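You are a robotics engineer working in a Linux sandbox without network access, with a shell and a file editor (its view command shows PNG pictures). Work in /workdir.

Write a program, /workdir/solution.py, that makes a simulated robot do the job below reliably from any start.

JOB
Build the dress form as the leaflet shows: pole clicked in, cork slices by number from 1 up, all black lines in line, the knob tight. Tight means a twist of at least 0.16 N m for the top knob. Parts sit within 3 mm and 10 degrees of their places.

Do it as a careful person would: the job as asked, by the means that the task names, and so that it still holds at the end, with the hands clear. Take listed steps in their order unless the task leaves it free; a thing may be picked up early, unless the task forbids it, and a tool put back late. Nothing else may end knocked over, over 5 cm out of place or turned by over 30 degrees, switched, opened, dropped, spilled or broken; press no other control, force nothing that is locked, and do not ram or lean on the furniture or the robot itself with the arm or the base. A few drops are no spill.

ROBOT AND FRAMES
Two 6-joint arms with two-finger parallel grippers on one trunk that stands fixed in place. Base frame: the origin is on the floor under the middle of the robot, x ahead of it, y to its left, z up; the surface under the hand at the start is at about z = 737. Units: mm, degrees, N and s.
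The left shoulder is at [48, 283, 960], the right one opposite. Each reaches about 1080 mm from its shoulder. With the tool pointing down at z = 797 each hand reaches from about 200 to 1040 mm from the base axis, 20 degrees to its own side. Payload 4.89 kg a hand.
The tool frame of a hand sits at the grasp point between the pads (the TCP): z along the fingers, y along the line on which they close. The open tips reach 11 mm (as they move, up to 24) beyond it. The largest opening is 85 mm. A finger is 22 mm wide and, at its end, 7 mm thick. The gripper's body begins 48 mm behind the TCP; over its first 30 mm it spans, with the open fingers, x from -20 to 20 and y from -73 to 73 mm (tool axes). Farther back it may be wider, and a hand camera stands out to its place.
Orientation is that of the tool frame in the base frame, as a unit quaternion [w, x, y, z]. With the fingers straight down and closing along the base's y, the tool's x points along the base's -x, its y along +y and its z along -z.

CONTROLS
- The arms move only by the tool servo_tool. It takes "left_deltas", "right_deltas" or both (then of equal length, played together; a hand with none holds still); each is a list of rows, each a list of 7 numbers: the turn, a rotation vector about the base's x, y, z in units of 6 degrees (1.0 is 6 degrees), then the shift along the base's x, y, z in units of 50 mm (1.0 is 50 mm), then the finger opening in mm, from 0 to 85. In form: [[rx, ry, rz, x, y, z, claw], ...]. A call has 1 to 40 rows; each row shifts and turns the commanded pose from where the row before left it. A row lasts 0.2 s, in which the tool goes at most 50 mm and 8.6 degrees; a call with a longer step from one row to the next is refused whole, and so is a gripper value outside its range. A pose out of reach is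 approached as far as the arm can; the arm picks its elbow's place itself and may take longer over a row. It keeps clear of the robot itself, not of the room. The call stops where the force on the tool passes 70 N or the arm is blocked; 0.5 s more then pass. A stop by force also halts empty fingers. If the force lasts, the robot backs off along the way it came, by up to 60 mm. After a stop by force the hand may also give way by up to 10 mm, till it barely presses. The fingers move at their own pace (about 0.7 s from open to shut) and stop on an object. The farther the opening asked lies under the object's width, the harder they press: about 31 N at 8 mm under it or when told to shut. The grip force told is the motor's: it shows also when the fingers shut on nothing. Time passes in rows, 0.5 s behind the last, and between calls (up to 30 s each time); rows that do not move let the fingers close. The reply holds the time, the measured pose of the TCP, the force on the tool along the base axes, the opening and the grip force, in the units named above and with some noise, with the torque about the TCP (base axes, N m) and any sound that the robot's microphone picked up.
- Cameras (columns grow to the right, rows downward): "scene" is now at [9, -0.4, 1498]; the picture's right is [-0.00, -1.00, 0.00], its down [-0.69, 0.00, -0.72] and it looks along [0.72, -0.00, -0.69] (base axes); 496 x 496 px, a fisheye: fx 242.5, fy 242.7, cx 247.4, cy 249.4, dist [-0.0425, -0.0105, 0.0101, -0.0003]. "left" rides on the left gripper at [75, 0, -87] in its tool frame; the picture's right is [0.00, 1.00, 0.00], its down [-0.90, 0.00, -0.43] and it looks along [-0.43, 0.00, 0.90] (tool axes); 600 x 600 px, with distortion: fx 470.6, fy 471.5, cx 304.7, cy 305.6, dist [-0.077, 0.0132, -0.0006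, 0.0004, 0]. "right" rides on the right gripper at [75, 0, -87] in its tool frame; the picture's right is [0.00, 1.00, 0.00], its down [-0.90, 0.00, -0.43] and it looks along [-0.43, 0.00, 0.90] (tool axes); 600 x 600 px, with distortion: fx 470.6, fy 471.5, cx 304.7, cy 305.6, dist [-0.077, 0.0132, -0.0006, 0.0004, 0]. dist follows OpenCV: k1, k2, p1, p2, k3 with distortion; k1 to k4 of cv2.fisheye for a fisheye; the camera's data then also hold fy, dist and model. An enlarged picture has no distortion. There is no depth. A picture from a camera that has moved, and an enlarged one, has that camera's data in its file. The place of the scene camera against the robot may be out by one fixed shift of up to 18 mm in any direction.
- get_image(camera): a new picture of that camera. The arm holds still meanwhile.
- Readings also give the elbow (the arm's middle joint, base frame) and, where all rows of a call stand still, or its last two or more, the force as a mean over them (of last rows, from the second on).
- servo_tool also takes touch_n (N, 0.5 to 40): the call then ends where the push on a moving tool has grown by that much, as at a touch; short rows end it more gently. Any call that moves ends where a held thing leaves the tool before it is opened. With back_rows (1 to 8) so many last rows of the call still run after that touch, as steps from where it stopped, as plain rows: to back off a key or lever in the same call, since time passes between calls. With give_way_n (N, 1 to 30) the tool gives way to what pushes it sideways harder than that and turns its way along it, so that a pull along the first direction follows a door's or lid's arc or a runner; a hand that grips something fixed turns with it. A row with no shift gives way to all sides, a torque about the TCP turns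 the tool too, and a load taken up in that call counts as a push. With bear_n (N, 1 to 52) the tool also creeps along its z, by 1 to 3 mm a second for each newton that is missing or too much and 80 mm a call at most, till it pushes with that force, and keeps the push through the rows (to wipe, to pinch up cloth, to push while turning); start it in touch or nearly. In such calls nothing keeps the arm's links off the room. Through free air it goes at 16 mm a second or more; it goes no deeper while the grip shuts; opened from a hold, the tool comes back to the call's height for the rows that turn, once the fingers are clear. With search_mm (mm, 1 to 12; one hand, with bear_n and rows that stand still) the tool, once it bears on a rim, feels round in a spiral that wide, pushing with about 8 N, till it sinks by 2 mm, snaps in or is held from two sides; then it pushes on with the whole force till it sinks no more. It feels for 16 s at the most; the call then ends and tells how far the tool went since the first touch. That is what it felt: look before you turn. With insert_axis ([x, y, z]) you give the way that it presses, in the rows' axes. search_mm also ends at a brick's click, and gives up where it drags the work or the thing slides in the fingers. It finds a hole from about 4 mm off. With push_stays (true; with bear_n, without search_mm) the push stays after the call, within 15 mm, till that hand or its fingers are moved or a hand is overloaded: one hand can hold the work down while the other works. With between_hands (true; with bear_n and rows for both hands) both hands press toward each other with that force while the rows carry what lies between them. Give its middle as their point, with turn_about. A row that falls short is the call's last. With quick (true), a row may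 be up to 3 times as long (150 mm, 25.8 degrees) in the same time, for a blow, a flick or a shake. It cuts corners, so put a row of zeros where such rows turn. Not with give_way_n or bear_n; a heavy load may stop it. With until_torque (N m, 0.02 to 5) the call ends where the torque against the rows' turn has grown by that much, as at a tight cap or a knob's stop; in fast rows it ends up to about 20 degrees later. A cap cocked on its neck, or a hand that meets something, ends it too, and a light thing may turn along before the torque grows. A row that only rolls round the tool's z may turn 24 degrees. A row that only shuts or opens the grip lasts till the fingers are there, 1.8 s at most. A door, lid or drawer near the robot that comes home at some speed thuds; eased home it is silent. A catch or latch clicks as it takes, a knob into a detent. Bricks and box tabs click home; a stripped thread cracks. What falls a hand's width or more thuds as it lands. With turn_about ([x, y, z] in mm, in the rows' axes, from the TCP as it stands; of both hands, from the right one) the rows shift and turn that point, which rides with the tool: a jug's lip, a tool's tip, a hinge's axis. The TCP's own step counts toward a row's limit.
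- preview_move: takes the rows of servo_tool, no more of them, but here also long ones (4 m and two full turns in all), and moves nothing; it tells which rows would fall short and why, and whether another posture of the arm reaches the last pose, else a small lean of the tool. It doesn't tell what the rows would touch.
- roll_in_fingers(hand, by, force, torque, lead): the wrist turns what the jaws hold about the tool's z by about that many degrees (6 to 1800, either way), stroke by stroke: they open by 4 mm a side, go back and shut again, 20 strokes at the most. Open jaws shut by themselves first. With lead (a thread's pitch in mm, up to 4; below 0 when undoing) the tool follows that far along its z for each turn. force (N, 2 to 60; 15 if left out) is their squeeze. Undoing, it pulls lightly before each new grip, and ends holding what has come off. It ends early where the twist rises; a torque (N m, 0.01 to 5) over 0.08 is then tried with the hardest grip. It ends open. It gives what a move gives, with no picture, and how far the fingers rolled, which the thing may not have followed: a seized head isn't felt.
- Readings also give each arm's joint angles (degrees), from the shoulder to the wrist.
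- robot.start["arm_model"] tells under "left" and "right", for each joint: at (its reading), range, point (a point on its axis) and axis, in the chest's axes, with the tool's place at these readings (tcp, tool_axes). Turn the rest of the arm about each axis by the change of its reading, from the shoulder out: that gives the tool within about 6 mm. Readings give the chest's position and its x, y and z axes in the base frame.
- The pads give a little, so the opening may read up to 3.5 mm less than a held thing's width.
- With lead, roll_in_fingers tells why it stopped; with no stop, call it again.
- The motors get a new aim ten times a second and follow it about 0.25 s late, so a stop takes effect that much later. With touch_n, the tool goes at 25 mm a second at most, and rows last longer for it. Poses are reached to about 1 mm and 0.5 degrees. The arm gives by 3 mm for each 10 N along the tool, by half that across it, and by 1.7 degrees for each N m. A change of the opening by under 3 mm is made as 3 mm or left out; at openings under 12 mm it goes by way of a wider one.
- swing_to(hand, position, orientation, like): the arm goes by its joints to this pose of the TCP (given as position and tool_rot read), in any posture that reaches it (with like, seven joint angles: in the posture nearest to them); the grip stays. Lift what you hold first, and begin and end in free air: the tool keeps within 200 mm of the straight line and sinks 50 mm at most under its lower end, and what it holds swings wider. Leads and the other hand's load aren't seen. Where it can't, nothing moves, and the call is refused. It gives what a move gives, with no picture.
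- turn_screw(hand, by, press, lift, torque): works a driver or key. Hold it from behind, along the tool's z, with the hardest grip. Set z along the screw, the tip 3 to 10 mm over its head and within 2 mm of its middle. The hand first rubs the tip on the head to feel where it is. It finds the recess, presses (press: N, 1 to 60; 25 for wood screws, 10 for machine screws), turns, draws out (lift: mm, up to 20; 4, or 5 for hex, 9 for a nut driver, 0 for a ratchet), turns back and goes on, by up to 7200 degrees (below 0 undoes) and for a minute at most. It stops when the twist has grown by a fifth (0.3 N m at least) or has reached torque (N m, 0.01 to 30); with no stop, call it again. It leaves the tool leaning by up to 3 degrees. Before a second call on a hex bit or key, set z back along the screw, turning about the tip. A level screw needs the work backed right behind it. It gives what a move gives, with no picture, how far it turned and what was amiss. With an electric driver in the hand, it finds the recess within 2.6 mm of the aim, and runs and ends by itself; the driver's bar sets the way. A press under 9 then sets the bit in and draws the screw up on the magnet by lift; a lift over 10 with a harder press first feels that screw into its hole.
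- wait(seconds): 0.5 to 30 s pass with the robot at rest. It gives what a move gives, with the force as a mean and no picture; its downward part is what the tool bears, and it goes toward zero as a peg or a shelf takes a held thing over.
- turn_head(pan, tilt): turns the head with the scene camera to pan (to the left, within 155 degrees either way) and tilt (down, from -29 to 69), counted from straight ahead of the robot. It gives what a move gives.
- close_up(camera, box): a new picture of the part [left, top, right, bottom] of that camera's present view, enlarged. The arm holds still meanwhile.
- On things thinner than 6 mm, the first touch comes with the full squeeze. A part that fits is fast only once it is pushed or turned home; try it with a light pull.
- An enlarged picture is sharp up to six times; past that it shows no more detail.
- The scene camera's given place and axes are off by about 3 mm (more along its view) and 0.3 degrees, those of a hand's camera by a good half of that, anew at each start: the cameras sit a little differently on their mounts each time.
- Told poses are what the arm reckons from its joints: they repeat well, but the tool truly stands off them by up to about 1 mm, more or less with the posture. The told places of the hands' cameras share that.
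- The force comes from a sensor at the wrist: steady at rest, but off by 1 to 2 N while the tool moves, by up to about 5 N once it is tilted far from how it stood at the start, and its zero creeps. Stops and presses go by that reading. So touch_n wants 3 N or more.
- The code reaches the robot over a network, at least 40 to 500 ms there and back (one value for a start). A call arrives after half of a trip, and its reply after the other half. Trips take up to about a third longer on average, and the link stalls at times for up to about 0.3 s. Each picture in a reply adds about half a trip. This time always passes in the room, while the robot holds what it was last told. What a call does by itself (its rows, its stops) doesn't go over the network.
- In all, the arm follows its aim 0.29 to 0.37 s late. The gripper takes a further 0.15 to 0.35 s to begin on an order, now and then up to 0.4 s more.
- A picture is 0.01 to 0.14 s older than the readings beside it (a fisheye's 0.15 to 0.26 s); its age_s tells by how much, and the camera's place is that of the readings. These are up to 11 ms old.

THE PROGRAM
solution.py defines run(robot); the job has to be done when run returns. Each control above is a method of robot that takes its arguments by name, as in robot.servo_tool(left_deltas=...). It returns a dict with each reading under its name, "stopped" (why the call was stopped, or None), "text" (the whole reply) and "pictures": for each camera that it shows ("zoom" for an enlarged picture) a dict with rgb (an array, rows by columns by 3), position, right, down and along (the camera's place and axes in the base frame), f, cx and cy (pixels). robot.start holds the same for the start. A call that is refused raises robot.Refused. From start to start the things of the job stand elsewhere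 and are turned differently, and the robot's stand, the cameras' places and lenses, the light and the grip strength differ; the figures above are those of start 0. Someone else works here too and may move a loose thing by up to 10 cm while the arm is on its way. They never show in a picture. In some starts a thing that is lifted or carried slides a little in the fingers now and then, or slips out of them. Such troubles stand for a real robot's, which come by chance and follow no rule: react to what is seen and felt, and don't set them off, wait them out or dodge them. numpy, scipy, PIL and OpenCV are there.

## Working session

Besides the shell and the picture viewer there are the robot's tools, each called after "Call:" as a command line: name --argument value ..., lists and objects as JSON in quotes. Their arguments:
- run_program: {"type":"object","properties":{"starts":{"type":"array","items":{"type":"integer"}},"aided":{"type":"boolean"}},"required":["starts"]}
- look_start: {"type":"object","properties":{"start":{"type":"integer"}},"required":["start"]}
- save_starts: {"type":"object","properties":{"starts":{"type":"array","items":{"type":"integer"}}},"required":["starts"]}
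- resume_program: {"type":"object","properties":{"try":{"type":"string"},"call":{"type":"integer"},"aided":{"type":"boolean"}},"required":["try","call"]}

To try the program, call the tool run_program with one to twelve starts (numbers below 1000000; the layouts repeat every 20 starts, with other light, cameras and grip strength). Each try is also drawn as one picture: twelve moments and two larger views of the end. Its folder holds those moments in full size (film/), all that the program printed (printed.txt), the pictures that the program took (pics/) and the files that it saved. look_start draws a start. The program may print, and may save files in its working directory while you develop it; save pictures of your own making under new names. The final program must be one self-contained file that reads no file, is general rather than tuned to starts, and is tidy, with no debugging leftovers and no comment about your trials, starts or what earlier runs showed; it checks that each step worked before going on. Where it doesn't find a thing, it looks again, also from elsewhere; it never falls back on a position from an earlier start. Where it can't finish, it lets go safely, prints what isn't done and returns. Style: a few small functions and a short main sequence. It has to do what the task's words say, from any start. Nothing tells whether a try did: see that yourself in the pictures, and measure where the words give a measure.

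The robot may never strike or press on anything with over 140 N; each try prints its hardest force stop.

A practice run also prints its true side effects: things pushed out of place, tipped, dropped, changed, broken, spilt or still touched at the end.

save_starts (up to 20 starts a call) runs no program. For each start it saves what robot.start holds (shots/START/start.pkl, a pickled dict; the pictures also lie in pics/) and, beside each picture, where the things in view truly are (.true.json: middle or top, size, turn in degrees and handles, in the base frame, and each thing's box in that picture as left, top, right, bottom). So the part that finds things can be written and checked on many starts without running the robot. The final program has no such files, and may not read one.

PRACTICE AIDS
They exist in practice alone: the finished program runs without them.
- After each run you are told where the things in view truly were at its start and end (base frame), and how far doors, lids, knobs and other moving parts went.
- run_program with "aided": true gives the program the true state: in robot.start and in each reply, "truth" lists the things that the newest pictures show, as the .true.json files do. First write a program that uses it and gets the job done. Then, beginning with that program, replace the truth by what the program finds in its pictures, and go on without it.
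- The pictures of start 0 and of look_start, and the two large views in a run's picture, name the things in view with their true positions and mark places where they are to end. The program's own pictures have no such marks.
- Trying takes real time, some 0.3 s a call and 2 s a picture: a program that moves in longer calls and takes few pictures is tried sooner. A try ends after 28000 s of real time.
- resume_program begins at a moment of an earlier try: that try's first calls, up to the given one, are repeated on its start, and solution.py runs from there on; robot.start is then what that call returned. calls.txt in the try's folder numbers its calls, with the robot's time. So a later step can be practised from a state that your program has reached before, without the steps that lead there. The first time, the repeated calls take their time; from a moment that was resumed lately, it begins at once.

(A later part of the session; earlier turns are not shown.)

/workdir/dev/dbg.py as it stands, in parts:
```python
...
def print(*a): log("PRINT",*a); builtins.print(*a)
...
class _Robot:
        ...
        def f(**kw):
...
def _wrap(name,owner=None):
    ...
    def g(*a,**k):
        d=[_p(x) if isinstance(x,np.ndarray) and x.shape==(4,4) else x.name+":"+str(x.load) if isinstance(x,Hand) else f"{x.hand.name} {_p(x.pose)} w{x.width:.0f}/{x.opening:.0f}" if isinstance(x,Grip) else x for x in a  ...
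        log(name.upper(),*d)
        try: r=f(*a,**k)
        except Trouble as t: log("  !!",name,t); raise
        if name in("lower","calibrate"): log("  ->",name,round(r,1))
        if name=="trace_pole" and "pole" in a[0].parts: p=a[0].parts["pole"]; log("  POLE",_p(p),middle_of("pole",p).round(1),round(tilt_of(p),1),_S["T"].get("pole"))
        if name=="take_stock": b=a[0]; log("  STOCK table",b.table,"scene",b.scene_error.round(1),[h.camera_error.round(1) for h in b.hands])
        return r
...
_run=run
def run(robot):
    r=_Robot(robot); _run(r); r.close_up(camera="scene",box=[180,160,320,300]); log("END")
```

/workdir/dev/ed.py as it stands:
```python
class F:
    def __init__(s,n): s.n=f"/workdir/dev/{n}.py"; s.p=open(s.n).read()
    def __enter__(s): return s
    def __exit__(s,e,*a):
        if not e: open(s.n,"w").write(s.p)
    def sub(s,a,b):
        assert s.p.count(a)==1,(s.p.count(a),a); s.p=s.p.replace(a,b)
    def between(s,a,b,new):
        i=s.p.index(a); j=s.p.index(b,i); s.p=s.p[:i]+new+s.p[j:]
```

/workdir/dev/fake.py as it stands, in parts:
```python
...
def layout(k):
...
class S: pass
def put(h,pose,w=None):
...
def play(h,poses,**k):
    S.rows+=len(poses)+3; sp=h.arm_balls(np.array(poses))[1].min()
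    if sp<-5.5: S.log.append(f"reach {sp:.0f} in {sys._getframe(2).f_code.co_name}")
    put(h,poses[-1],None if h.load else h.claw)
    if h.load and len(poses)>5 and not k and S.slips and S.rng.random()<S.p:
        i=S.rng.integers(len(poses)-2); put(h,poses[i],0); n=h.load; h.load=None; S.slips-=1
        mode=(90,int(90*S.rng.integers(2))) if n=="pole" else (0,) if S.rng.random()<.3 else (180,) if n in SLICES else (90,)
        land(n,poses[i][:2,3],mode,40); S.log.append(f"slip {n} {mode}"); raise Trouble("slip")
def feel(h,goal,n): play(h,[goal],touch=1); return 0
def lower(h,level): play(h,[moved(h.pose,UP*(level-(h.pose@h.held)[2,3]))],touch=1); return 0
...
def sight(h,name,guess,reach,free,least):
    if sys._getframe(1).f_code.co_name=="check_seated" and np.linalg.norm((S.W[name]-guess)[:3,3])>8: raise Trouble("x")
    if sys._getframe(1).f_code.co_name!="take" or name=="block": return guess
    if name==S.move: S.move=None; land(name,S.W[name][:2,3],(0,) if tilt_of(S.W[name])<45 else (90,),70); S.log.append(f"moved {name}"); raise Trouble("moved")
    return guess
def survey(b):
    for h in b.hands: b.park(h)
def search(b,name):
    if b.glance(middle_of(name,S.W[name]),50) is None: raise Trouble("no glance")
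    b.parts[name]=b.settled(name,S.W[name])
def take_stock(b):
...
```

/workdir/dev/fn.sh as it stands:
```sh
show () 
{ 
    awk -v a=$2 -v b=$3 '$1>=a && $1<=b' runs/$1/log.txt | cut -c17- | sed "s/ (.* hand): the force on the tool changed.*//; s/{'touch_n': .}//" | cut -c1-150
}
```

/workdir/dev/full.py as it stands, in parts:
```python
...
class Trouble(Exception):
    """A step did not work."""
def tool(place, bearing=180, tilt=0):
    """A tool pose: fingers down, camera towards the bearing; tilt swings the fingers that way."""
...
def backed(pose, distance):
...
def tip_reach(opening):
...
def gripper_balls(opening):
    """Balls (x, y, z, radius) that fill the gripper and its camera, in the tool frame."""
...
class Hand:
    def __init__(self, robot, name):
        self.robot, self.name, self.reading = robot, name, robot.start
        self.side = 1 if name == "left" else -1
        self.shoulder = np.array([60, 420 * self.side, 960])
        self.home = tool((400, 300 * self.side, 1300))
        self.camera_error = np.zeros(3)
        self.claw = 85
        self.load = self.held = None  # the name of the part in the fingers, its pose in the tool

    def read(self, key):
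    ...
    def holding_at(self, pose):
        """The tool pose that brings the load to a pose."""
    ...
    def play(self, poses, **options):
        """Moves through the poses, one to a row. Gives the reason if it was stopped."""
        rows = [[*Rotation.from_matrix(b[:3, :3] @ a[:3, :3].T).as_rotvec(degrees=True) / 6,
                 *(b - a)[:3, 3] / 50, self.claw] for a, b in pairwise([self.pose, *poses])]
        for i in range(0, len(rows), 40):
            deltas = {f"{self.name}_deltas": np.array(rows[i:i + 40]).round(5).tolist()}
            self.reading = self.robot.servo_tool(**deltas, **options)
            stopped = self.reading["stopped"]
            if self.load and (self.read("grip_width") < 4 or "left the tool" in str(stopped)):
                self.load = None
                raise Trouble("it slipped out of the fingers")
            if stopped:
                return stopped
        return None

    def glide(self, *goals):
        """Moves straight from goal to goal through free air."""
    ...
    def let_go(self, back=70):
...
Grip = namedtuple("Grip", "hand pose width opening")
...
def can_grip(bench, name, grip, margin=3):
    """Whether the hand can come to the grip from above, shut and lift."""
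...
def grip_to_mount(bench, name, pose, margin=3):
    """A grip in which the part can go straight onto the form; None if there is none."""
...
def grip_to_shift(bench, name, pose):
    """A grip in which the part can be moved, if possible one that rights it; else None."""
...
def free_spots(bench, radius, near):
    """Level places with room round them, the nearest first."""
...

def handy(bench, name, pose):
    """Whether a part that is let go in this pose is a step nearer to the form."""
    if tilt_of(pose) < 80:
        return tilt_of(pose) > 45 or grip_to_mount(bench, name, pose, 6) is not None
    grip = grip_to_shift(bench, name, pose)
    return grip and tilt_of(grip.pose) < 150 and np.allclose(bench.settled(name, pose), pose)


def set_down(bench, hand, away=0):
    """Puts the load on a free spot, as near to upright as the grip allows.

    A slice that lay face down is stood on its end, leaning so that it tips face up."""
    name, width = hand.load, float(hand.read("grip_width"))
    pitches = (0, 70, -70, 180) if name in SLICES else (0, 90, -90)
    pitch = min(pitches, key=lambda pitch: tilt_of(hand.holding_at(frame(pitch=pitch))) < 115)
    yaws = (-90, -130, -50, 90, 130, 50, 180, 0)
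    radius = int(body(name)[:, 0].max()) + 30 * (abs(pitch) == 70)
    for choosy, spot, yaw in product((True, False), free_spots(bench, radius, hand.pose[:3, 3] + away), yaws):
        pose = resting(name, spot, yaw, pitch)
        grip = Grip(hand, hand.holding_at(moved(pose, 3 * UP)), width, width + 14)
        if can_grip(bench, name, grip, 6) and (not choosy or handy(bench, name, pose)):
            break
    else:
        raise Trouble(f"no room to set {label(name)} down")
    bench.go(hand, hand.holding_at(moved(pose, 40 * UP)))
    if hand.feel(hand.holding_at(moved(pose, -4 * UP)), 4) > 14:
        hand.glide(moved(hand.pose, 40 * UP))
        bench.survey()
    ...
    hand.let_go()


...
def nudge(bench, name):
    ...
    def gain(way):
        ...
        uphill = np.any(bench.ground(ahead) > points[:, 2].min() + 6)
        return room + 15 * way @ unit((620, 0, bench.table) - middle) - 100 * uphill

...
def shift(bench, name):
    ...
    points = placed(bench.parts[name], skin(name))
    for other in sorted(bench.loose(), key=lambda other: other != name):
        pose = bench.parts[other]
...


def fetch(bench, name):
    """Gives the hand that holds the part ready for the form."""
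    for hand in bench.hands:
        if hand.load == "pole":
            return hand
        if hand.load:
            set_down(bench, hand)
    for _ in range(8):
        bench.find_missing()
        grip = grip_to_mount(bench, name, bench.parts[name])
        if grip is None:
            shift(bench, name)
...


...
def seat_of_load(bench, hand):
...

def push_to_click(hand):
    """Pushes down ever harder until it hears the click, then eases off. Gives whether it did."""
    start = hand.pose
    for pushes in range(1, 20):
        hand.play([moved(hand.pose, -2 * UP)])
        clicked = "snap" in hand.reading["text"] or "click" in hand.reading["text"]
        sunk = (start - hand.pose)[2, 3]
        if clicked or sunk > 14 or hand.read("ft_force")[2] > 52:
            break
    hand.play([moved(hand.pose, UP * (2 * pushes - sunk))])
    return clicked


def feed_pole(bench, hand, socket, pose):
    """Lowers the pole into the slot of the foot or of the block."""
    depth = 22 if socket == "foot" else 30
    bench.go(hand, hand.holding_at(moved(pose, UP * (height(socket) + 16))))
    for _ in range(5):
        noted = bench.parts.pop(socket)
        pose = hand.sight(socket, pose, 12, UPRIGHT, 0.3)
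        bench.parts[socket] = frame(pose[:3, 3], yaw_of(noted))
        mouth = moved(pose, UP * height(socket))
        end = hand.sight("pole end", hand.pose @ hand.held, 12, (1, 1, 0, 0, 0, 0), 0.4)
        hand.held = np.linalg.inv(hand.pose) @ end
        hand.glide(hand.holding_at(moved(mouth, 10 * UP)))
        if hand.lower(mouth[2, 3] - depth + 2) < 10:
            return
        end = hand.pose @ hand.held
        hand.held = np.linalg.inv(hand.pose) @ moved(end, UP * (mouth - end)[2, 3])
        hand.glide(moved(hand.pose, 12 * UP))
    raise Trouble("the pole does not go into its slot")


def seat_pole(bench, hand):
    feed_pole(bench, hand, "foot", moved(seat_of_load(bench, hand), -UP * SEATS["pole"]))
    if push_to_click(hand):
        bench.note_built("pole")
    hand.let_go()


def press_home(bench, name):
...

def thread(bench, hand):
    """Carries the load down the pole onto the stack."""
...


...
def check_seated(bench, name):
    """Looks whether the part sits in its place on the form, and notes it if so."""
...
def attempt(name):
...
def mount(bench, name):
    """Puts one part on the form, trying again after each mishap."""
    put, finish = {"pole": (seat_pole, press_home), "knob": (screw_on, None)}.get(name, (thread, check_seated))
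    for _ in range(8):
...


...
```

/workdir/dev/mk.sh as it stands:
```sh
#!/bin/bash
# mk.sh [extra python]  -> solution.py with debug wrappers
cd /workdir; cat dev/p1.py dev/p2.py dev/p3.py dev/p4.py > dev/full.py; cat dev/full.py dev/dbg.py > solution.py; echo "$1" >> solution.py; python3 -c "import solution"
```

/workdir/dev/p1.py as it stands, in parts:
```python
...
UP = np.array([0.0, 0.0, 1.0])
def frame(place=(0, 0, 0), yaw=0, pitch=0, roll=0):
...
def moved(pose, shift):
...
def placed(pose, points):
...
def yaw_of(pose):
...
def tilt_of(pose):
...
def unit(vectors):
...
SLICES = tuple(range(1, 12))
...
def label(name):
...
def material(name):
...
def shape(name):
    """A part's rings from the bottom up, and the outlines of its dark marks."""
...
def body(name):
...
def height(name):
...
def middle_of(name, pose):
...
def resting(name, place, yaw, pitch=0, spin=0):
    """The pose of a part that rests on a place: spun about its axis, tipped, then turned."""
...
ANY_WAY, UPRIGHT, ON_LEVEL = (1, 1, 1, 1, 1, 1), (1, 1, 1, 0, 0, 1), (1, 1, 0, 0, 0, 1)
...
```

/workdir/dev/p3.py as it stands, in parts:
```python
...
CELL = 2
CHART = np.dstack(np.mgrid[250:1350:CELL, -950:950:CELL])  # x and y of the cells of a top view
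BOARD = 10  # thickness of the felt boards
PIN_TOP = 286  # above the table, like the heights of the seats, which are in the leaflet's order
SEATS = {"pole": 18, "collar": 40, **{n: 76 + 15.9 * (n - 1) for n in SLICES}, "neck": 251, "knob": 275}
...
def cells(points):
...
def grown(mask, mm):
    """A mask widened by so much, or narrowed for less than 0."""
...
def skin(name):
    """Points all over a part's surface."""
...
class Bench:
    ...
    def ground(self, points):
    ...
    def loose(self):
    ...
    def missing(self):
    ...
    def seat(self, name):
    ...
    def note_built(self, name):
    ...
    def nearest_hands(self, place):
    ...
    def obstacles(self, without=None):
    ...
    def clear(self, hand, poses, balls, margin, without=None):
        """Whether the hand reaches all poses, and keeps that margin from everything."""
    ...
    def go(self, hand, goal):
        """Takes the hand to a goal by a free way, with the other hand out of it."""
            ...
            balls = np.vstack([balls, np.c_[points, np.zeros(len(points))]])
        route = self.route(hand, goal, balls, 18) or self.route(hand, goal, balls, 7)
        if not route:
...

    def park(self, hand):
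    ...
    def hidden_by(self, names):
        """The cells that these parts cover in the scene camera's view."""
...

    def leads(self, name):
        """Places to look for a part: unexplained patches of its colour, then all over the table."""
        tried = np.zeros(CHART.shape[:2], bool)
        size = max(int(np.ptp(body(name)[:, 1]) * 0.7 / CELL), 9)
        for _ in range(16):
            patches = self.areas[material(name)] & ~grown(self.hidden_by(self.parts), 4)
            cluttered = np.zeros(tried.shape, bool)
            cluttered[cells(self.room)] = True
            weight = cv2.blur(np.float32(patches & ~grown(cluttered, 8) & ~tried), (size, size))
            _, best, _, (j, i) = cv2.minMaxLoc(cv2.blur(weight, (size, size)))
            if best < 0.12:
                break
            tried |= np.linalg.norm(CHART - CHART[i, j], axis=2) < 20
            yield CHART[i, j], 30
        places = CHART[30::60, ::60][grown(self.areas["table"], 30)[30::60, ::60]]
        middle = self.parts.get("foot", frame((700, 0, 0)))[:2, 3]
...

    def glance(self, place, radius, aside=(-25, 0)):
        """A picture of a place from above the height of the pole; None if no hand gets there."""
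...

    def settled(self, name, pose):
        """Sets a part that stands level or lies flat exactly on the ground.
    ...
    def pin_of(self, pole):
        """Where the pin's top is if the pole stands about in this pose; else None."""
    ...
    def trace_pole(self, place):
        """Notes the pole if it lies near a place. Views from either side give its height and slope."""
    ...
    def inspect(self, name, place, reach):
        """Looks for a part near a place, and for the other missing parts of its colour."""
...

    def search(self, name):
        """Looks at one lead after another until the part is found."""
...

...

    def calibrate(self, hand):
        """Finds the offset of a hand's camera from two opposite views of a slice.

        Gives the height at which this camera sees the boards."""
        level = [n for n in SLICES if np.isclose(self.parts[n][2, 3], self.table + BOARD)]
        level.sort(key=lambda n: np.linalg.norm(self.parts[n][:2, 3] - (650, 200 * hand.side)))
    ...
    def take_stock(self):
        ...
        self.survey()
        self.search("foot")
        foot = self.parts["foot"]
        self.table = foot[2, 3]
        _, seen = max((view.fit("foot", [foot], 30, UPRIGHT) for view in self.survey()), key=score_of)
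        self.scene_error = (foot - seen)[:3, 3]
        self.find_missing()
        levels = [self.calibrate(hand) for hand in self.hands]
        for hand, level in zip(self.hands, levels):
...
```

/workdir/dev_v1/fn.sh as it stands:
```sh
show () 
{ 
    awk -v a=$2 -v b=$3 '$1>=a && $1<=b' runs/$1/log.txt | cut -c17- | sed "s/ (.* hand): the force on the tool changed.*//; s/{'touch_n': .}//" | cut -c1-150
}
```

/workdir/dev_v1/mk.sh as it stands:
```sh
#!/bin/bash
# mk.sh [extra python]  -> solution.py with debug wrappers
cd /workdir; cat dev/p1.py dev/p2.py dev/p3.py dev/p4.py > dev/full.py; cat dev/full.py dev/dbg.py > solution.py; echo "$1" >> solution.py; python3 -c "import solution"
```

Call:
run_program --starts '[3,5,6,9,11]' --aided true

```text
start 3: the program ran to its end; ended at 556 s after 209 calls; force stops 0; side effects: none; picture: runs/017_start3/film.png
truly, at the start (base frame, mm): form foot middle [794.0, -80.0, 763.0], turned -96.0 degrees; wooden collar middle [816.0, 385.0, 761.0], turned 18.0 degrees; cork slice middle [770.0, -243.0, 761.0], turned -87.0 degrees; cork slice middle [911.0, 282.0, 761.0], turned 58.0 degrees; cork slice middle [610.0, -361.0, 761.0], turned -10.0 degrees; cork slice middle [620.0, 49.0, 761.0], turned -39.0 degrees; cork slice middle [629.0, 279.0, 761.0], turned 99.0 degrees; cork slice middle [638.0, -212.0, 761.0], turned 63.0 degrees; cork slice middle [712.0, -384.0, 761.0], turned 100.0 degrees; cork slice middle [765.0, 73.0, 761.0], turned -90.0 degrees; cork slice middle [871.0, -250.0, 761.0], turned -83.0 degrees; cork slice middle [775.0, 205.0, 761.0], turned -98.0 degrees; cork slice middle [878.0, 67.0, 761.0], turned -87.0 degrees; neck piece middle [671.0, 349.0, 754.0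], turned 90.0 degrees; flat pole middle [868.0, -439.0, 887.0], turned -93.0 degrees; top knob middle [682.0, -468.0, 765.0], turned 29.0 degrees
truly, at the end (base frame, mm): form foot middle [794.0, -80.0, 763.0], turned -96.0 degrees; wooden collar middle [816.0, 385.0, 761.0], turned 18.0 degrees; cork slice middle [732.0, -229.0, 761.0], turned -90.0 degrees; cork slice middle [911.0, 282.0, 761.0], turned 58.0 degrees; cork slice middle [620.0, 49.0, 761.0], turned -39.0 degrees; cork slice middle [629.0, 279.0, 761.0], turned 99.0 degrees; cork slice middle [638.0, -212.0, 761.0], turned 63.0 degrees; cork slice middle [765.0, 73.0, 761.0], turned -90.0 degrees; cork slice middle [869.0, -298.0, 761.0], turned -130.0 degrees; cork slice middle [775.0, 205.0, 761.0], turned -98.0 degrees; cork slice middle [878.0, 67.0, 761.0], turned -87.0 degrees; neck piece middle [671.0, 349.0, 754.0], turned 90.0 degrees; flat pole middle [854.0, -197.0, 757.0], turned 143.0 degrees; dress form leaflet middle [1065.0, -103.0, 876.0], turned -93.0 degrees; slice board middle [775.0, 168.0, 748.0], turned -93.0 degrees; pole board middle [762.0, -341.0, 763.0], turned -93.0 degrees
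Trouble with the pole: it slipped out of the fingers.
Trouble with the pole: the pole could not be gripped.
Trouble with the pole: no free way for the right hand.
Trouble with the pole: no free way for the right hand.
Trouble with the pole: no free way for the right hand.
Trouble with the pole: no free way for the right hand.
Trouble with the pole: no free way for the right hand.
Trouble with the pole: no free way for the right hand.
Trouble with the pole: no free way for the right hand.
Stopped because the pole could not be mounted. Not on the form: the pole, the collar, slice 1, slice 2, slice 3, slice 4, slice 5, slice 6, slice 7, slice 8, slice 9, slice 10, slice 11, the neck, the knob.

start 5: the program ran to its end; ended at 528 s after 234 calls; force stops 0; side effects: none; picture: runs/017_start5/film.png
truly, at the start (base frame, mm): form foot middle [769.0, 48.0, 761.0], turned -85.0 degrees; wooden collar middle [721.0, 497.0, 758.0], turned 121.0 degrees; cork slice middle [781.0, -101.0, 758.0], turned -83.0 degrees; cork slice middle [883.0, 410.0, 758.0], turned 45.0 degrees; cork slice middle [628.0, -250.0, 758.0], turned 88.0 degrees; cork slice middle [625.0, 171.0, 758.0], turned -94.0 degrees; cork slice middle [629.0, 274.0, 758.0], turned 10.0 degrees; cork slice middle [631.0, -91.0, 758.0], turned -24.0 degrees; cork slice middle [778.0, -217.0, 758.0], turned -137.0 degrees; cork slice middle [756.0, 214.0, 758.0], turned -87.0 degrees; cork slice middle [882.0, -101.0, 758.0], turned -79.0 degrees; cork slice middle [758.0, 346.0, 758.0], turned -95.0 degrees; cork slice middle [869.0, 215.0, 758.0], turned -84.0 degrees; neck piece middle [794.0, 469.0, 761.0], turned -136.0 degrees; flat pole middle [891.0, -290.0, 885.0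], turned -89.0 degrees; top knob middle [696.0, -265.0, 762.0], turned -118.0 degrees
truly, at the end (base frame, mm): form foot middle [769.0, 48.0, 761.0], turned -85.0 degrees; wooden collar middle [768.0, 48.0, 798.0], turned -85.0 degrees; cork slice middle [771.0, 48.0, 824.0], turned -85.0 degrees; cork slice middle [883.0, 410.0, 758.0], turned 45.0 degrees; cork slice middle [628.0, -250.0, 758.0], turned 88.0 degrees; cork slice middle [625.0, 171.0, 758.0], turned -94.0 degrees; cork slice middle [629.0, 274.0, 758.0], turned 10.0 degrees; cork slice middle [631.0, -91.0, 758.0], turned -24.0 degrees; cork slice middle [778.0, -218.0, 758.0], turned -137.0 degrees; cork slice middle [756.0, 214.0, 758.0], turned -87.0 degrees; cork slice middle [895.0, -102.0, 758.0], turned -88.0 degrees; cork slice middle [758.0, 346.0, 758.0], turned -95.0 degrees; cork slice middle [869.0, 215.0, 758.0], turned -84.0 degrees; neck piece middle [794.0, 469.0, 761.0], turned -136.0 degrees; flat pole middle [769.0, 48.0, 893.0], turned -85.0 degrees; top knob middle [696.0, -265.0, 762.0], turned -118.0 degrees
Trouble with the pole: it slipped out of the fingers.
Trouble with the collar: it slipped out of the fingers.
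Trouble with slice 1: forced flip.
Stopped because the test ends. Not on the form: slice 2, slice 3, slice 4, slice 5, slice 6, slice 7, slice 8, slice 9, slice 10, slice 11, the neck, the knob.

start 6: the program crashed; ended at 1044 s after 451 calls; force stops 0; side effects: none; picture: runs/017_start6/film.png
truly, at the start (base frame, mm): form foot middle [765.0, 9.0, 751.0], turned -91.0 degrees; wooden collar middle [827.0, 410.0, 759.0], turned -24.0 degrees; cork slice middle [733.0, -143.0, 749.0], turned -90.0 degrees; cork slice middle [936.0, 366.0, 749.0], turned 32.0 degrees; cork slice middle [574.0, -261.0, 749.0], turned 44.0 degrees; cork slice middle [653.0, 166.0, 749.0], turned 26.0 degrees; cork slice middle [674.0, 280.0, 749.0], turned -50.0 degrees; cork slice middle [622.0, -133.0, 749.0], turned -90.0 degrees; cork slice middle [715.0, -274.0, 749.0], turned -104.0 degrees; cork slice middle [757.0, 171.0, 749.0], turned -93.0 degrees; cork slice middle [834.0, -154.0, 749.0], turned -86.0 degrees; cork slice middle [773.0, 303.0, 749.0], turned -101.0 degrees; cork slice middle [870.0, 160.0, 749.0], turned -90.0 degrees; neck piece middle [809.0, 463.0, 742.0], turned 81.0 degrees; flat pole middle [823.0, -344.0, 876.0], turned -96.0 degrees; top knob middle [661.0, -344.0, 753.0], turned 21.0 degrees
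truly, at the end (base frame, mm): form foot middle [765.0, 9.0, 751.0], turned -91.0 degrees; wooden collar middle [827.0, 410.0, 759.0], turned -24.0 degrees; cork slice middle [733.0, -144.0, 749.0], turned -89.0 degrees; cork slice middle [936.0, 366.0, 749.0], turned 32.0 degrees; cork slice middle [537.0, -293.0, 746.0], turned 29.0 degrees; cork slice middle [653.0, 166.0, 749.0], turned 26.0 degrees; cork slice middle [674.0, 280.0, 749.0], turned -50.0 degrees; cork slice middle [622.0, -133.0, 749.0], turned -90.0 degrees; cork slice middle [715.0, -274.0, 749.0], turned -104.0 degrees; cork slice middle [757.0, 171.0, 749.0], turned -93.0 degrees; cork slice middle [761.0, -468.0, 739.0], turned 89.0 degrees; cork slice middle [773.0, 303.0, 749.0], turned -101.0 degrees; cork slice middle [870.0, 160.0, 749.0], turned -90.0 degrees; neck piece middle [809.0, 463.0, 742.0], turned 81.0 degrees; flat pole middle [681.0, -526.0, 746.0], turned 126.0 degrees; top knob middle [661.0, -344.0, 753.0], turned 21.0 degrees
Trouble with the pole: it slipped out of the fingers.
Traceback (most recent call last):
  File "solution.py", line 876, in find_missing
    self.search(self.missing()[0])
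    ~~~~~~~~~~~^^^^^^^^^^^^^^^^^^^
  File "solution.py", line 1411, in g
    try: r=f(*a,**k)
           ~^^^^^^^^
  File "solution.py", line 868, in search
    raise Trouble(f"{label(name)} is nowhere to be seen")
<run_path>.Trouble: slice 9 is nowhere to be seen

During handling of the above exception, another exception occurred:

Traceback (most recent call last):
  File "solution.py", line 1424, in run
    r=_Robot(robot); _run(r); r.close_up(camera="scene",box=[180,160,320,300]); log("END")
                     ~~~~^^^
  File "solution.py", line 1358, in run
    mount(bench, name)
    ~~~~~^^^^^^^^^^^^^
  File "solution.py", line 1450, in mount
    _mount(b,n)
    ~~~~~~^^^^^
  File "solution.py", line 1411, in g
    try: r=f(*a,**k)
           ~^^^^^^^^
  File "solution.py", line 1331, in mount
    put(bench, fetch(bench, name))
               ~~~~~^^^^^^^^^^^^^
  File "solution.py", line 1138, in fetch
    bench.find_missing()
    ~~~~~~~~~~~~~~~~~~^^
  File "solution.py", line 882, in find_missing
    self.find_missing(again=False)
    ~~~~~~~~~~~~~~~~~^^^^^^^^^^^^^
  File "solution.py", line 876, in find_missing
    self.search(self.missing()[0])
    ~~~~~~~~~~~^^^^^^^^^^^^^^^^^^^
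  File "solution.py", line 1411, in g
    try: r=f(*a,**k)
           ~^^^^^^^^
  File "solution.py", line 865, in search
    self.inspect(name, place, reach)
    ~~~~~~~~~~~~^^^^^^^^^^^^^^^^^^^^
  File "solution.py", line 851, in inspect
    view = self.glance(place, reach + max(radius_of(name), 47) + 8)
  File "solution.py", line 789, in glance
    return hand.look(place, radius)
           ~~~~~~~~~^^^^^^^^^^^^^^^
  File "solution.py", line 532, in look
    picture = self.robot.close_up(camera=self.name, box=box)["pictures"]["zoom"]
              ~~~~~~~~~~~~~~~~~~~^^^^^^^^^^^^^^^^^^^^^^^^^^^
  File "solution.py", line 1390, in f
    if _S["n"]>_S.get("budget",900): raise RuntimeError("budget")
                                     ^^^^^^^^^^^^^^^^^^^^^^^^^^^^
RuntimeError: budget

start 9: the program ran to its end; ended at 500 s after 267 calls; force stops 0; side effects: none; picture: runs/017_start9/film.png
truly, at the start (base frame, mm): form foot middle [670.0, 45.0, 759.0], turned -96.0 degrees; wooden collar middle [785.0, 416.0, 767.0], turned 171.0 degrees; cork slice middle [636.0, -116.0, 757.0], turned -90.0 degrees; cork slice middle [846.0, 370.0, 757.0], turned -97.0 degrees; cork slice middle [483.0, -199.0, 757.0], turned 68.0 degrees; cork slice middle [537.0, 168.0, 757.0], turned -140.0 degrees; cork slice middle [540.0, 398.0, 757.0], turned 32.0 degrees; cork slice middle [462.0, -91.0, 754.0], turned -22.0 degrees; cork slice middle [590.0, -267.0, 757.0], turned -148.0 degrees; cork slice middle [660.0, 199.0, 757.0], turned -93.0 degrees; cork slice middle [736.0, -127.0, 757.0], turned -86.0 degrees; cork slice middle [690.0, 321.0, 757.0], turned 176.0 degrees; cork slice middle [773.0, 188.0, 757.0], turned -90.0 degrees; neck piece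 middle [703.0, 388.0, 760.0], turned -141.0 degrees; flat pole middle [725.0, -316.0, 884.0], turned -96.0 degrees; top knob middle [556.0, -335.0, 761.0], turned -96.0 degrees
truly, at the end (base frame, mm): form foot middle [670.0, 45.0, 759.0], turned -96.0 degrees; wooden collar middle [671.0, 44.0, 797.0], turned 84.0 degrees; cork slice middle [673.0, 45.0, 823.0], turned -96.0 degrees; cork slice middle [846.0, 370.0, 757.0], turned -97.0 degrees; cork slice middle [483.0, -199.0, 757.0], turned 68.0 degrees; cork slice middle [537.0, 168.0, 757.0], turned -140.0 degrees; cork slice middle [540.0, 398.0, 757.0], turned 32.0 degrees; cork slice middle [462.0, -91.0, 754.0], turned -22.0 degrees; cork slice middle [590.0, -267.0, 757.0], turned -148.0 degrees; cork slice middle [660.0, 199.0, 757.0], turned -93.0 degrees; cork slice middle [737.0, -128.0, 757.0], turned -88.0 degrees; cork slice middle [690.0, 321.0, 757.0], turned 176.0 degrees; cork slice middle [773.0, 188.0, 757.0], turned -90.0 degrees; neck piece middle [703.0, 388.0, 760.0], turned -141.0 degrees; flat pole middle [670.0, 45.0, 892.0], turned -96.0 degrees; top knob middle [556.0, -335.0, 761.0], turned -96.0 degrees
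Trouble with the pole: it slipped out of the fingers.
Trouble with the collar: it slipped out of the fingers.
Trouble with slice 1: forced flip.
Stopped because the test ends. Not on the form: slice 2, slice 3, slice 4, slice 5, slice 6, slice 7, slice 8, slice 9, slice 10, slice 11, the neck, the knob.

start 11: the program ran to its end; ended at 515 s after 267 calls; force stops 0; side effects: none; picture: runs/017_start11/film.png
truly, at the start (base frame, mm): form foot middle [665.0, 69.0, 766.0], turned -93.0 degrees; wooden collar middle [602.0, 474.0, 773.0], turned 3.0 degrees; cork slice middle [688.0, -85.0, 763.0], turned -80.0 degrees; cork slice middle [835.0, 407.0, 760.0], turned -41.0 degrees; cork slice middle [588.0, -223.0, 763.0], turned -83.0 degrees; cork slice middle [569.0, 191.0, 763.0], turned -171.0 degrees; cork slice middle [543.0, 303.0, 763.0], turned -26.0 degrees; cork slice middle [525.0, -48.0, 763.0], turned -68.0 degrees; cork slice middle [738.0, -236.0, 763.0], turned 54.0 degrees; cork slice middle [675.0, 211.0, 763.0], turned -40.0 degrees; cork slice middle [789.0, -80.0, 763.0], turned -76.0 degrees; cork slice middle [646.0, 369.0, 763.0], turned -127.0 degrees; cork slice middle [774.0, 237.0, 763.0], turned -80.0 degrees; neck piece middle [558.0, 522.0, 756.0], turned -118.0 degrees; flat pole middle [808.0, -268.0, 890.0], turned -86.0 degrees; top knob middle [653.0, -267.0, 767.0], turned -65.0 degrees
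truly, at the end (base frame, mm): form foot middle [665.0, 69.0, 766.0], turned -93.0 degrees; wooden collar middle [665.0, 69.0, 803.0], turned 86.0 degrees; cork slice middle [668.0, 69.0, 829.0], turned -93.0 degrees; cork slice middle [835.0, 407.0, 760.0], turned -41.0 degrees; cork slice middle [588.0, -223.0, 763.0], turned -83.0 degrees; cork slice middle [569.0, 191.0, 763.0], turned -171.0 degrees; cork slice middle [543.0, 303.0, 763.0], turned -26.0 degrees; cork slice middle [525.0, -48.0, 763.0], turned -68.0 degrees; cork slice middle [738.0, -236.0, 763.0], turned 54.0 degrees; cork slice middle [675.0, 211.0, 763.0], turned -40.0 degrees; cork slice middle [793.0, -78.0, 763.0], turned -78.0 degrees; cork slice middle [646.0, 369.0, 763.0], turned -127.0 degrees; cork slice middle [774.0, 237.0, 763.0], turned -80.0 degrees; neck piece middle [558.0, 522.0, 756.0], turned -118.0 degrees; flat pole middle [665.0, 69.0, 898.0], turned -91.0 degrees; top knob middle [653.0, -267.0, 767.0], turned -65.0 degrees
Trouble with the pole: it slipped out of the fingers.
Trouble with the collar: it slipped out of the fingers.
Trouble with slice 1: forced flip.
Trouble with slice 1: it slipped out of the fingers.
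Stopped because the test ends. Not on the form: slice 2, slice 3, slice 4, slice 5, slice 6, slice 7, slice 8, slice 9, slice 10, slice 11, the neck, the knob.
```

```bash
cd /workdir; for s in 3 6; do echo == $s; n=$(grep -n "FORCED DROP pole" runs/017_start$s/log.txt | cut -d: -f1); tail -n +$n runs/017_start$s/log.txt | grep "  POLE\|TAKE\|PUSH\|FIT search 9" | head -22 | cut -c1-4,17- | sed "s/moved \[[^]]*\]//; s/array//; s/  */ /g" | cut -c1-125; done; . dev/fn.sh; show 017_start3 203 208
```

```text
== 3
 90 POLE [ 804.5 -286.9 766.1] [149.3 0. 94.7] [ 872.6 -172.1 755.1] 94.7 (([ 872., -172., 756.]), 150.0, 94)
 90 TAKE 9 right [ 873.1 -273.2 776.5] [ 96.7 -54. 180. ] w57/75
107 FIT search 9 0.95 [ 873.7 -301.6 752.5] [-129.7 -0. 1.1] err [ 0.8 -0.4 -0.6] yaw 0.3 tilt 1.1/0
107 TAKE 1 right [ 769.8 -241.7 778.4] [-87.3 -25. 180. ] w58/76
124 PUSH right:None pole [942.8 -32.7 773.4] [-30. -40. 180.] [912.8 -84.7 773.4] [-30. -40. 180.] 6
140 POLE [ 782. -308.1 756.3] [146.4 0. 89.8] [ 856.1 -196.5 756.8] 89.8 (([ 855., -197., 757.]), 146.0, 90)
140 PUSH right:None pole [926.3 -56.9 783.4] [-30. -40. 180.] [ 896.3 -108.9 783.4] [-30. -40. 180.] 6
156 POLE [ 776.4 -304.7 755.5] [143.7 0. 89.7] [ 855.8 -196.7 756.2] 89.7 (([ 854., -197., 757.]), 144.0, 90)
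156 PUSH right:None pole [925.5 -57.4 783.4] [-30. -40. 180.] [ 895.5 -109.3 783.4] [-30. -40. 180.] 6
172 POLE [ 775.4 -304.4 756. ] [143.3 0. 89.8] [ 855.5 -196.9 756.6] 89.8 (([ 854., -197., 757.]), 143.0, 90)
172 PUSH right:None pole [925.2 -57.7 783.4] [-30. -40. 180.] [ 895.2 -109.6 783.4] [-30. -40. 180.] 6
188 POLE [ 775.6 -303.8 756.7] [143.3 0. 89.7] [ 855.7 -196.3 757.4] 89.7 (([ 854., -197., 757.]), 143.0, 90)
188 PUSH right:None pole [925.4 -57.1 783.4] [-30. -40. 180.] [ 895.4 -109. 783.4] [-30. -40. 180.] 6
204 POLE [ 775.1 -303.6 757.4] [143.2 0. 89.8] [ 855.3 -196.2 757.9] 89.8 (([ 854., -197., 757.]), 143.0, 90)
204 PUSH right:None pole [925. -57. 783.4] [-30. -40. 180.] [ 895. -109. 783.4] [-30. -40. 180.] 6
208 TAKE pole right [784.4 -81.5 857.3] [174.5 45. 180. ] w14/44
208 TAKE pole right [784.4 -81.5 857.3] [174.5 45. 180. ] w14/44
208 TAKE pole right [784.4 -81.5 857.3] [174.5 45. 180. ] w14/44
208 TAKE pole right [784.4 -81.5 857.3] [174.5 45. 180. ] w14/44
208 TAKE pole right [784.4 -81.5 857.3] [174.5 45. 180. ] w14/44
208 TAKE pole right [784.4 -81.5 857.3] [174.5 45. 180. ] w14/44
== 6
 91 POLE [ 818.3 -231.1 781.4] [173.3 0. 101.6] [ 833.6 -100.7 754.5] 101.6 (([ 833., -100., 759.]), -5.0, 101)
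 91 TAKE 9 right [ 833.1 -156.3 761.9] [ 94.2 0. 180. ] w57/75
110 FIT search 9 0.75 [ 756.2 -467.9 729.4] [88.6 -0.4 0.5] err [ 0.2 -0.1 -1.6] yaw -0.4 tilt 0.6/0
116 FIT search 9 0.75 [ 756.1 -468.4 729.1] [88.6 -0.5 0.5] err [ 0.1 -0.6 -1.9] yaw -0.4 tilt 0.7/0
118 FIT search 9 0.74 [ 756.2 -467.9 729.3] [88.7 -0.6 0.6] err [ 0.2 -0.1 -1.8] yaw -0.3 tilt 0.9/0
122 FIT search 9 0.74 [ 756.1 -468. 729.4] [88.6 -0.5 0.3] err [ 0. -0.2 -1.6] yaw -0.4 tilt 0.6/0
133 FIT search 9 0.94 [762.5 171.6 751.5] [ 87.8 -1.5 178.8] err [ -3.2 640. 4.4] yaw -1.2 tilt 178.1/0
196 FIT search 9 0.81 [ 729.6 -270.8 728.2] [ 76.6 -2. -176.5] err [-36.5 198.7 -18.5] yaw -12.4 tilt 176.0/0
220 FIT search 9 0.73 [ 756.4 -467.9 729.5] [88.7 -0.9 0.2] err [ 0.3 -0.2 -1.5] yaw -0.3 tilt 0.9/0
305 FIT search 9 0.74 [ 755.9 -468. 729.3] [88.8 -0.7 0.4] err [-0.2 -0.2 -1.8] yaw -0.2 tilt 0.8/0
309 FIT search 9 0.74 [ 756.3 -468.7 729.3] [88.6 -0.3 0.7] err [ 0.3 -0.9 -1.8] yaw -0.4 tilt 0.8/0
311 FIT search 9 0.75 [ 756.2 -468.2 729.2] [88.6 -0.4 0.6] err [ 0.2 -0.4 -1.8] yaw -0.4 tilt 0.8/0
313 FIT search 9 0.75 [ 756.2 -468.4 728.8] [88.6 -0.4 0.6] err [ 0.2 -0.6 -2.2] yaw -0.4 tilt 0.7/0
315 FIT search 9 0.75 [ 756.2 -468.1 729.7] [88.7 -0.9 0.5] err [ 0.2 -0.3 -1.3] yaw -0.3 tilt 1.0/0
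326 FIT search 9 0.95 [761.6 172. 752.1] [ 87.6 -0.9 179.5] err [ -4.3 640.3 5.1] yaw -1.4 tilt 179.0/0
391 FIT search 9 0.79 [ 730.2 -270. 725.5] [ 78. -4.1 -177.7] err [-35.8 199.6 -21.3] yaw -11.0 tilt 175.3/0
415 FIT search 9 0.74 [ 756.6 -468.3 729.2] [88.7 -0.7 0.3] err [ 0.6 -0.5 -1.8] yaw -0.3 tilt 0.7/0
   . r 4  [840.2, -248.2, 1076.8] F [0.1, -0.1, 0.1] w 85.3 0.0 
  POLE [ 775.1 -303.6  757.4] [143.2   0.   89.8] [ 855.3 -196.2  757.9] 89.8 (array([ 854., -197.,  757.]), 143.0, 90)
SHIFT pole
NUDGE pole
PUSH right:None pole [925.  -57.  783.4] [-30. -40. 180.] [ 895.  -109.   783.4] [-30. -40. 180.] 6
   . r 26  [885.9, -33.9, 837.3] F [-2.7, -1.5, -0.5] w 0.0 34.9 
   . r 11  [925.4, -57.1, 783.2] F [-2.3, -1.3, -0.5] w 0.0 35.4 
   . r 10  [895.3, -109.1, 782.8] F [-2.1, -1.5, -1.0] w 0.0 35.5 
   . r 3  [861.6, -78.2, 837.4] F [-1.8, -2.3, -0.4] w 0.0 34.8 
PRINT Trouble with the pole: the pole could not be gripped.
PRESS_HOME pole
  !! press_home no free way for the right hand
PRINT Trouble with the pole: no free way for the right hand.
TAKE pole right [784.4 -81.5 857.3] [174.5  45.  180. ] w14/44
  !! take no free way for the right hand
PRINT Trouble with the pole: no free way for the right hand.
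TAKE pole right [784.4 -81.5 857.3] [174.5  45.  180. ] w14/44
  !! take no free way for the right hand
PRINT Trouble with the pole: no free way for the right hand.
TAKE pole right [784.4 -81.5 857.3] [174.5  45.  180. ] w14/44
  !! take no free way for the right hand
PRINT Trouble with the pole: no free way for the right hand.
TAKE pole right [784.4 -81.5 857.3] [174.5  45.  180. ] w14/44
  !! take no free way for the right hand
PRINT Trouble with the pole: no free way for the right hand.
TAKE pole right [784.4 -81.5 857.3] [174.5  45.  180. ] w14/44
  !! take no free way for the right hand
PRINT Trouble with the pole: no free way for the right hand.
TAKE pole right [784.4 -81.5 857.3] [174.5  45.  180. ] w14/44
  !! take no free way for the right hand
PRINT Trouble with the pole: no free way for the right hand.
  !! mount the pole could not be mounted
PRINT Stopped because the pole could not be mounted. Not on the form: the pole, the collar, slice 1, slice 2, slice 3, slice 4, slice 5, slice 6, slic
```

```bash
cd /workdir; python3 dev/show.py 017_6:110,133,196; for r in 014 015 016 017; do for d in runs/${r}_start*; do grep "FIT search [0-9]" $d/log.txt | grep "tilt [0-9]\.[0-9]/0" | awk '{print $7}' | sort -n | head -2 | tr '\n' ' '; echo -n "| "; done; done
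```

```text
0.88 0.88 | 0.88 0.90 | 0.90 0.91 | 0.86 0.92 | 0.90 0.92 | 0.85 0.88 | 0.87 0.92 | 0.88 0.90 | 0.86 0.93 | 0.86 0.91 | 0.87 0.91 | 0.86 0.92 | 0.88 0.90 | 0.69 0.86 | 0.87 0.87 | 0.86 0.90 | 0.90 0.90 | 0.90 0.91 | 0.71 0.92 | 0.70 0.71 | 0.90 0.92 | 
```

View /tmp/a.png

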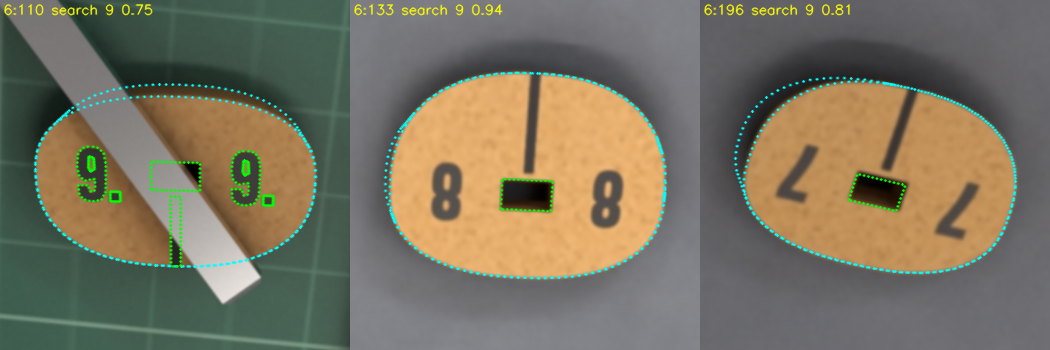

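```bash
cd /workdir/dev; python3 - <<'EOF'
from ed import F
with F("p2") as f:
    f.sub('''        self.claw = 85
        self.load =''','''        self.claw, self.heard_click = 85, False
        self.load =''')
    f.sub('''            stopped = self.reading["stopped"]
''','''            stopped = self.reading["stopped"]
            self.heard_click |= any(sound in self.reading["text"] for sound in ("snap", "click"))
''')
with F("p3") as f:
    f.between('''    def leads(self, name):''','''    def glance(''','''    def leads(self, name):
        """Places to look for a part: unexplained patches of its colour."""
        done = np.zeros(CHART.shape[:2], bool)
        done[cells(self.room)] = True
        done = grown(done, 8)
        size = (max(int(np.ptp(body(name)[:, 1]) * 0.7 / CELL), 9),) * 2
        for _ in range(16):
            patches = self.areas[material(name)] & ~grown(self.hidden_by(self.parts), 4) & ~done
            _, best, _, (j, i) = cv2.minMaxLoc(cv2.blur(cv2.blur(np.float32(patches), size), size))
            if best < 0.12:
                return
            done |= np.linalg.norm(CHART - CHART[i, j], axis=2) < 20
            yield CHART[i, j]

''')
    f.between('''    def search(self, name):''','''    def calibrate(''','''    def search(self, name, spots, reach):
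        """Looks at one spot after another until the part is found."""
        if name == "pole" and "block" in self.parts and self.pin_of(self.parts["block"]) is not None:
            self.parts[name] = self.parts["block"]
        for spot in spots:
            if name in self.parts:
                return
            if name == "pole":
                self.trace_pole(np.r_[spot, self.ground(spot)])
            else:
                self.inspect(name, np.r_[spot, self.ground(spot)], reach)

    def find_missing(self):
        if self.missing():
            self.survey()
        for name in self.missing():
            self.search(name, self.leads(name), 30)

    def find(self, name):
        """The pose of a part. If it is hard to find, checks all parts anew, then the whole table."""
        self.find_missing()
        if name not in self.parts:
            for other in self.loose():
                del self.parts[other]
            self.find_missing()
            spots = CHART[30::60, ::60][grown(self.areas["table"], 30)[30::60, ::60]]
            self.search(name, sorted(spots, key=lambda spot: np.linalg.norm(spot - HANDY_SPOT)), 70)
        if name not in self.parts:
            raise Trouble(f"{label(name)} is nowhere to be seen")
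        return self.parts[name]

''')
    f.sub('''BOARD = 10''','''HANDY_SPOT = np.array([620, 0])  # both hands reach it easily
BOARD = 10''')
    f.sub('''        level = [n for n in SLICES if np.isclose(self.parts[n][2, 3], self.table + BOARD)]''',
          '''        level = [n for n, pose in self.parts.items() if n in SLICES and np.isclose(pose[2, 3], self.table + BOARD)]''')
    f.sub('''        self.search("foot")
        foot = self.parts["foot"]
''','''        self.search("foot", self.leads("foot"), 30)
        foot = self.parts["foot"] if "foot" in self.parts else self.find("foot")
''')
    f.sub('''        self.find_missing()
        levels =''','''        self.find("block")
        levels =''')
    f.sub('''        route = self.route(hand, goal, balls, 18)''','''        if not self.clear(hand, [hand.pose], balls, -4):
            hand.feel(backed(hand.pose, 50), 5)
        route = self.route(hand, goal, balls, 18)''')
with F("p4") as f:
    f.sub('''unit((620, 0, bench.table) - middle)''','''unit((*HANDY_SPOT, bench.table) - middle)''')
    f.between('''def handy(''','''    bench.go(hand, hand.holding_at(moved(pose, 40 * UP)))''','''def has_room(bench, name, pose):
    points = placed(pose, skin(name))
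    return np.ptp(bench.ground(points[::5])) == 0 and bench.obstacles().query(points)[0].min() > 12


def handy(bench, name, pose):
    """Whether a part that is let go in this pose is a step nearer to the form."""
    if name == "pole" or tilt_of(pose) < 45:
        return grip_to_mount(bench, name, pose, 6) is not None
    if tilt_of(pose) < 80:
        return True
    grip = grip_to_shift(bench, name, pose)
    return grip and tilt_of(grip.pose) < 150 and np.allclose(bench.settled(name, pose), pose)


def set_down(bench, hand, away=0):
    """Puts the load on a free spot, as near to upright as the grip allows; lays the pole flat.

    A slice that lay face down is stood on its end, leaning so that it tips face up."""
    name, width = hand.load, float(hand.read("grip_width"))
    if name == "pole":
        turns = product([90], range(0, 360, 90))
    else:
        turns = product((0, 70, -70, 180) if name in SLICES else (0, 90, -90), [0])
    pitch, spin = min(turns, key=lambda turn: tilt_of(hand.holding_at(resting(name, 0, 0, *turn))) < 115)
    yaws = (-90, -130, -50, 90, 130, 50, 180, 0)
    radius = int(body(name)[:, 0].max()) + 30 * (abs(pitch) == 70 or name == "pole")
    for choosy, spot, yaw in product((True, False), free_spots(bench, radius, hand.pose[:3, 3] + away), yaws):
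        pose = resting(name, spot, yaw, pitch, spin)
        grip = Grip(hand, hand.holding_at(moved(pose, 3 * UP)), width, width + 14)
        possible = has_room(bench, name, pose) and can_grip(bench, name, grip, 6)
        if possible and (not choosy or handy(bench, name, pose)):
            break
    else:
        raise Trouble(f"no room to set {label(name)} down")
''')
    f.sub('''    for other in sorted(bench.loose(), key=lambda other: other != name):''','''    for other in dict.fromkeys([name, *bench.loose()]):''')
    f.between('''    for hand in bench.hands:
        if hand.load == "pole":
            return hand''','''        if grip is None:''','''    for hand in bench.hands:
        if hand.load:
            set_down(bench, hand)
    for _ in range(8):
        grip = grip_to_mount(bench, name, bench.find(name))
''')
    f.between('''def push_to_click(hand):''','''def thread(''','''def push_to_click(hand):
    """Pushes down ever harder until it hears the click, then eases off."""
    start, pushed, sunk = hand.pose, 0, 0
    while not hand.heard_click and sunk < 14 and hand.read("ft_force")[2] < 52 and pushed < 40:
        hand.play([moved(hand.pose, -2 * UP)])
        pushed, sunk = pushed + 2, (start - hand.pose)[2, 3]
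    hand.play([moved(hand.pose, UP * (pushed - sunk))])


def feed_pole(bench, hand):
    """Lowers the pole into the slot of the foot."""
    foot = moved(seat_of_load(bench, hand), -UP * SEATS["pole"])
    bench.go(hand, hand.holding_at(moved(foot, UP * (height("foot") + 16))))
    for _ in range(5):
        noted = bench.parts.pop("foot")
        foot = hand.sight("foot", foot, 12, UPRIGHT, 0.3)
        bench.parts["foot"] = frame(foot[:3, 3], yaw_of(noted))
        mouth = moved(foot, UP * height("foot"))
        end = hand.sight("pole end", hand.pose @ hand.held, 12, (1, 1, 0, 0, 0, 0), 0.4)
        hand.held = np.linalg.inv(hand.pose) @ end
        hand.glide(hand.holding_at(moved(mouth, 10 * UP)))
        if hand.lower(foot[2, 3] + SEATS["pole"] + 2) < 10:
            return
        end = hand.pose @ hand.held
        hand.held = np.linalg.inv(hand.pose) @ moved(end, UP * (mouth - end)[2, 3])
        hand.glide(moved(hand.pose, 12 * UP))
    raise Trouble("it does not go into its slot")


def press_home(bench, hand):
    """Presses with shut fingers on the pin of the pole, which stands loose in the foot."""
    pin = bench.pin_of(bench.parts["pole"])
    if pin is None:
        return
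    for bearing in 180, 135, 225, 90, 270:
        pose = tool(pin + UP * tip_reach(0), bearing)
        if bench.clear(hand, [pose, backed(pose, 25)], gripper_balls(0), 3, "pole"):
            hand.claw = 0
            bench.go(hand, backed(pose, 25))
            hand.feel(backed(pose, -5), 4)
            push_to_click(hand)
            return hand.glide(backed(pose, 30))


def seat_pole(bench, hand):
    """Clicks the pole into the foot; presses on it from above if the grip is too weak for that."""
    presser = bench.nearest_hands(bench.parts["foot"][:3, 3])[0]
    hand.heard_click = presser.heard_click = False
    feed_pole(bench, hand)
    push_to_click(hand)
    bench.parts["pole"] = bench.seat("pole")
    hand.let_go()
    for _ in range(4):
        if hand.heard_click or presser.heard_click:
            return bench.note_built("pole")
        press_home(bench, presser)
    raise Trouble("it does not click in")


''')
    f.between('''    put, finish = {''','''def run(robot):''','''    put = {"pole": seat_pole, "knob": screw_on}.get(name, thread)
    for _ in range(8):
        bench.find("foot")
        if name in bench.missing():
            bench.find(name)
        with attempt(name):
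            put(bench, fetch(bench, name))
        if put is thread and name in bench.missing():
            with attempt(name):
                check_seated(bench, name)
        if name in bench.built:
            return
        bench.pins.clear()
    raise Trouble(f"{label(name)} could not be mounted")


def withdraw(bench):
    for hand in sorted(bench.hands, key=lambda hand: not hand.load):
        with suppress(Trouble):
            if hand.load:
                set_down(bench, hand)
            bench.park(hand)


''')
EOF
python3 - <<'EOF'
s=open("/workdir/dev/fake.py").read()
s=s.replace('''def search(b,name):
    if b.glance(middle_of(name,S.W[name]),50) is None: raise Trouble("no glance")
''','''def search(b,name,*a):
    if b.glance(middle_of(name,S.W[name]),50) is None: return
''')
s=s.replace("    put(h,poses[-1],None if h.load else h.claw)\n","    put(h,poses[-1],None if h.load else h.claw); h.heard_click=True\n")
s=s.replace('sys._getframe(1).f_code.co_name!="take"','sys._getframe(1).f_code.co_name!="second_look"')
s=s.replace("S.rng.random()<S.p:","S.rng.random()<S.p*(1+3*(h.load=='pole')):")
open("/workdir/dev/fake.py","w").write(s)
s=open("/workdir/dev/dbg.py").read()
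s=s.replace("for x in a if not isinstance(x,Bench)]","for x in a[:2 if name=='search' else 9] if not isinstance(x,Bench)]")
open("/workdir/dev/dbg.py","w").write(s)
EOF
cd ..; dev/mk.sh; mv runs/015_start9/fits.pkl runs/015_start9/fits.old; python3 -c "
import sys; sys.path.insert(0,'dev'); import fake
print(len(fake.layout(9)[1]))"; timeout 560 python3 dev/fake.py "range(0,80)"
```

```text
16
20 FAIL 9s rows 206 takes 3 slip pole (90, 90); Trouble with the pole: no room to set the pole down.; Stopped because the pole could not be mounted.
21 FAIL 18s rows 119 takes 2 slip pole (90, 90); Trouble with the pole: no room to set the pole down.; Stopped because the pole could not be mounted.
29 FAIL 24s rows 255 takes 4 slip pole (90, 0); slip pole (90, 90); Trouble with the pole: no room to set the pole down.; Stopped because the pole could not be mounted.
31 FAIL 8s rows 119 takes 2 slip pole (90, 90); Trouble with the pole: no room to set the pole down.; Stopped because the pole could not be mounted.
32 FAIL 59s rows 3491 takes 43 slip pole (90, 0); slip pole (90, 90); Trouble with the pole: the pole could not be gripped.; Stopped because the pole could not be mounted.
41 FAIL 21s rows 93 takes 2 slip pole (90, 90); Trouble with the pole: no room to set the pole down.; Stopped because the pole could not be mounted.
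```

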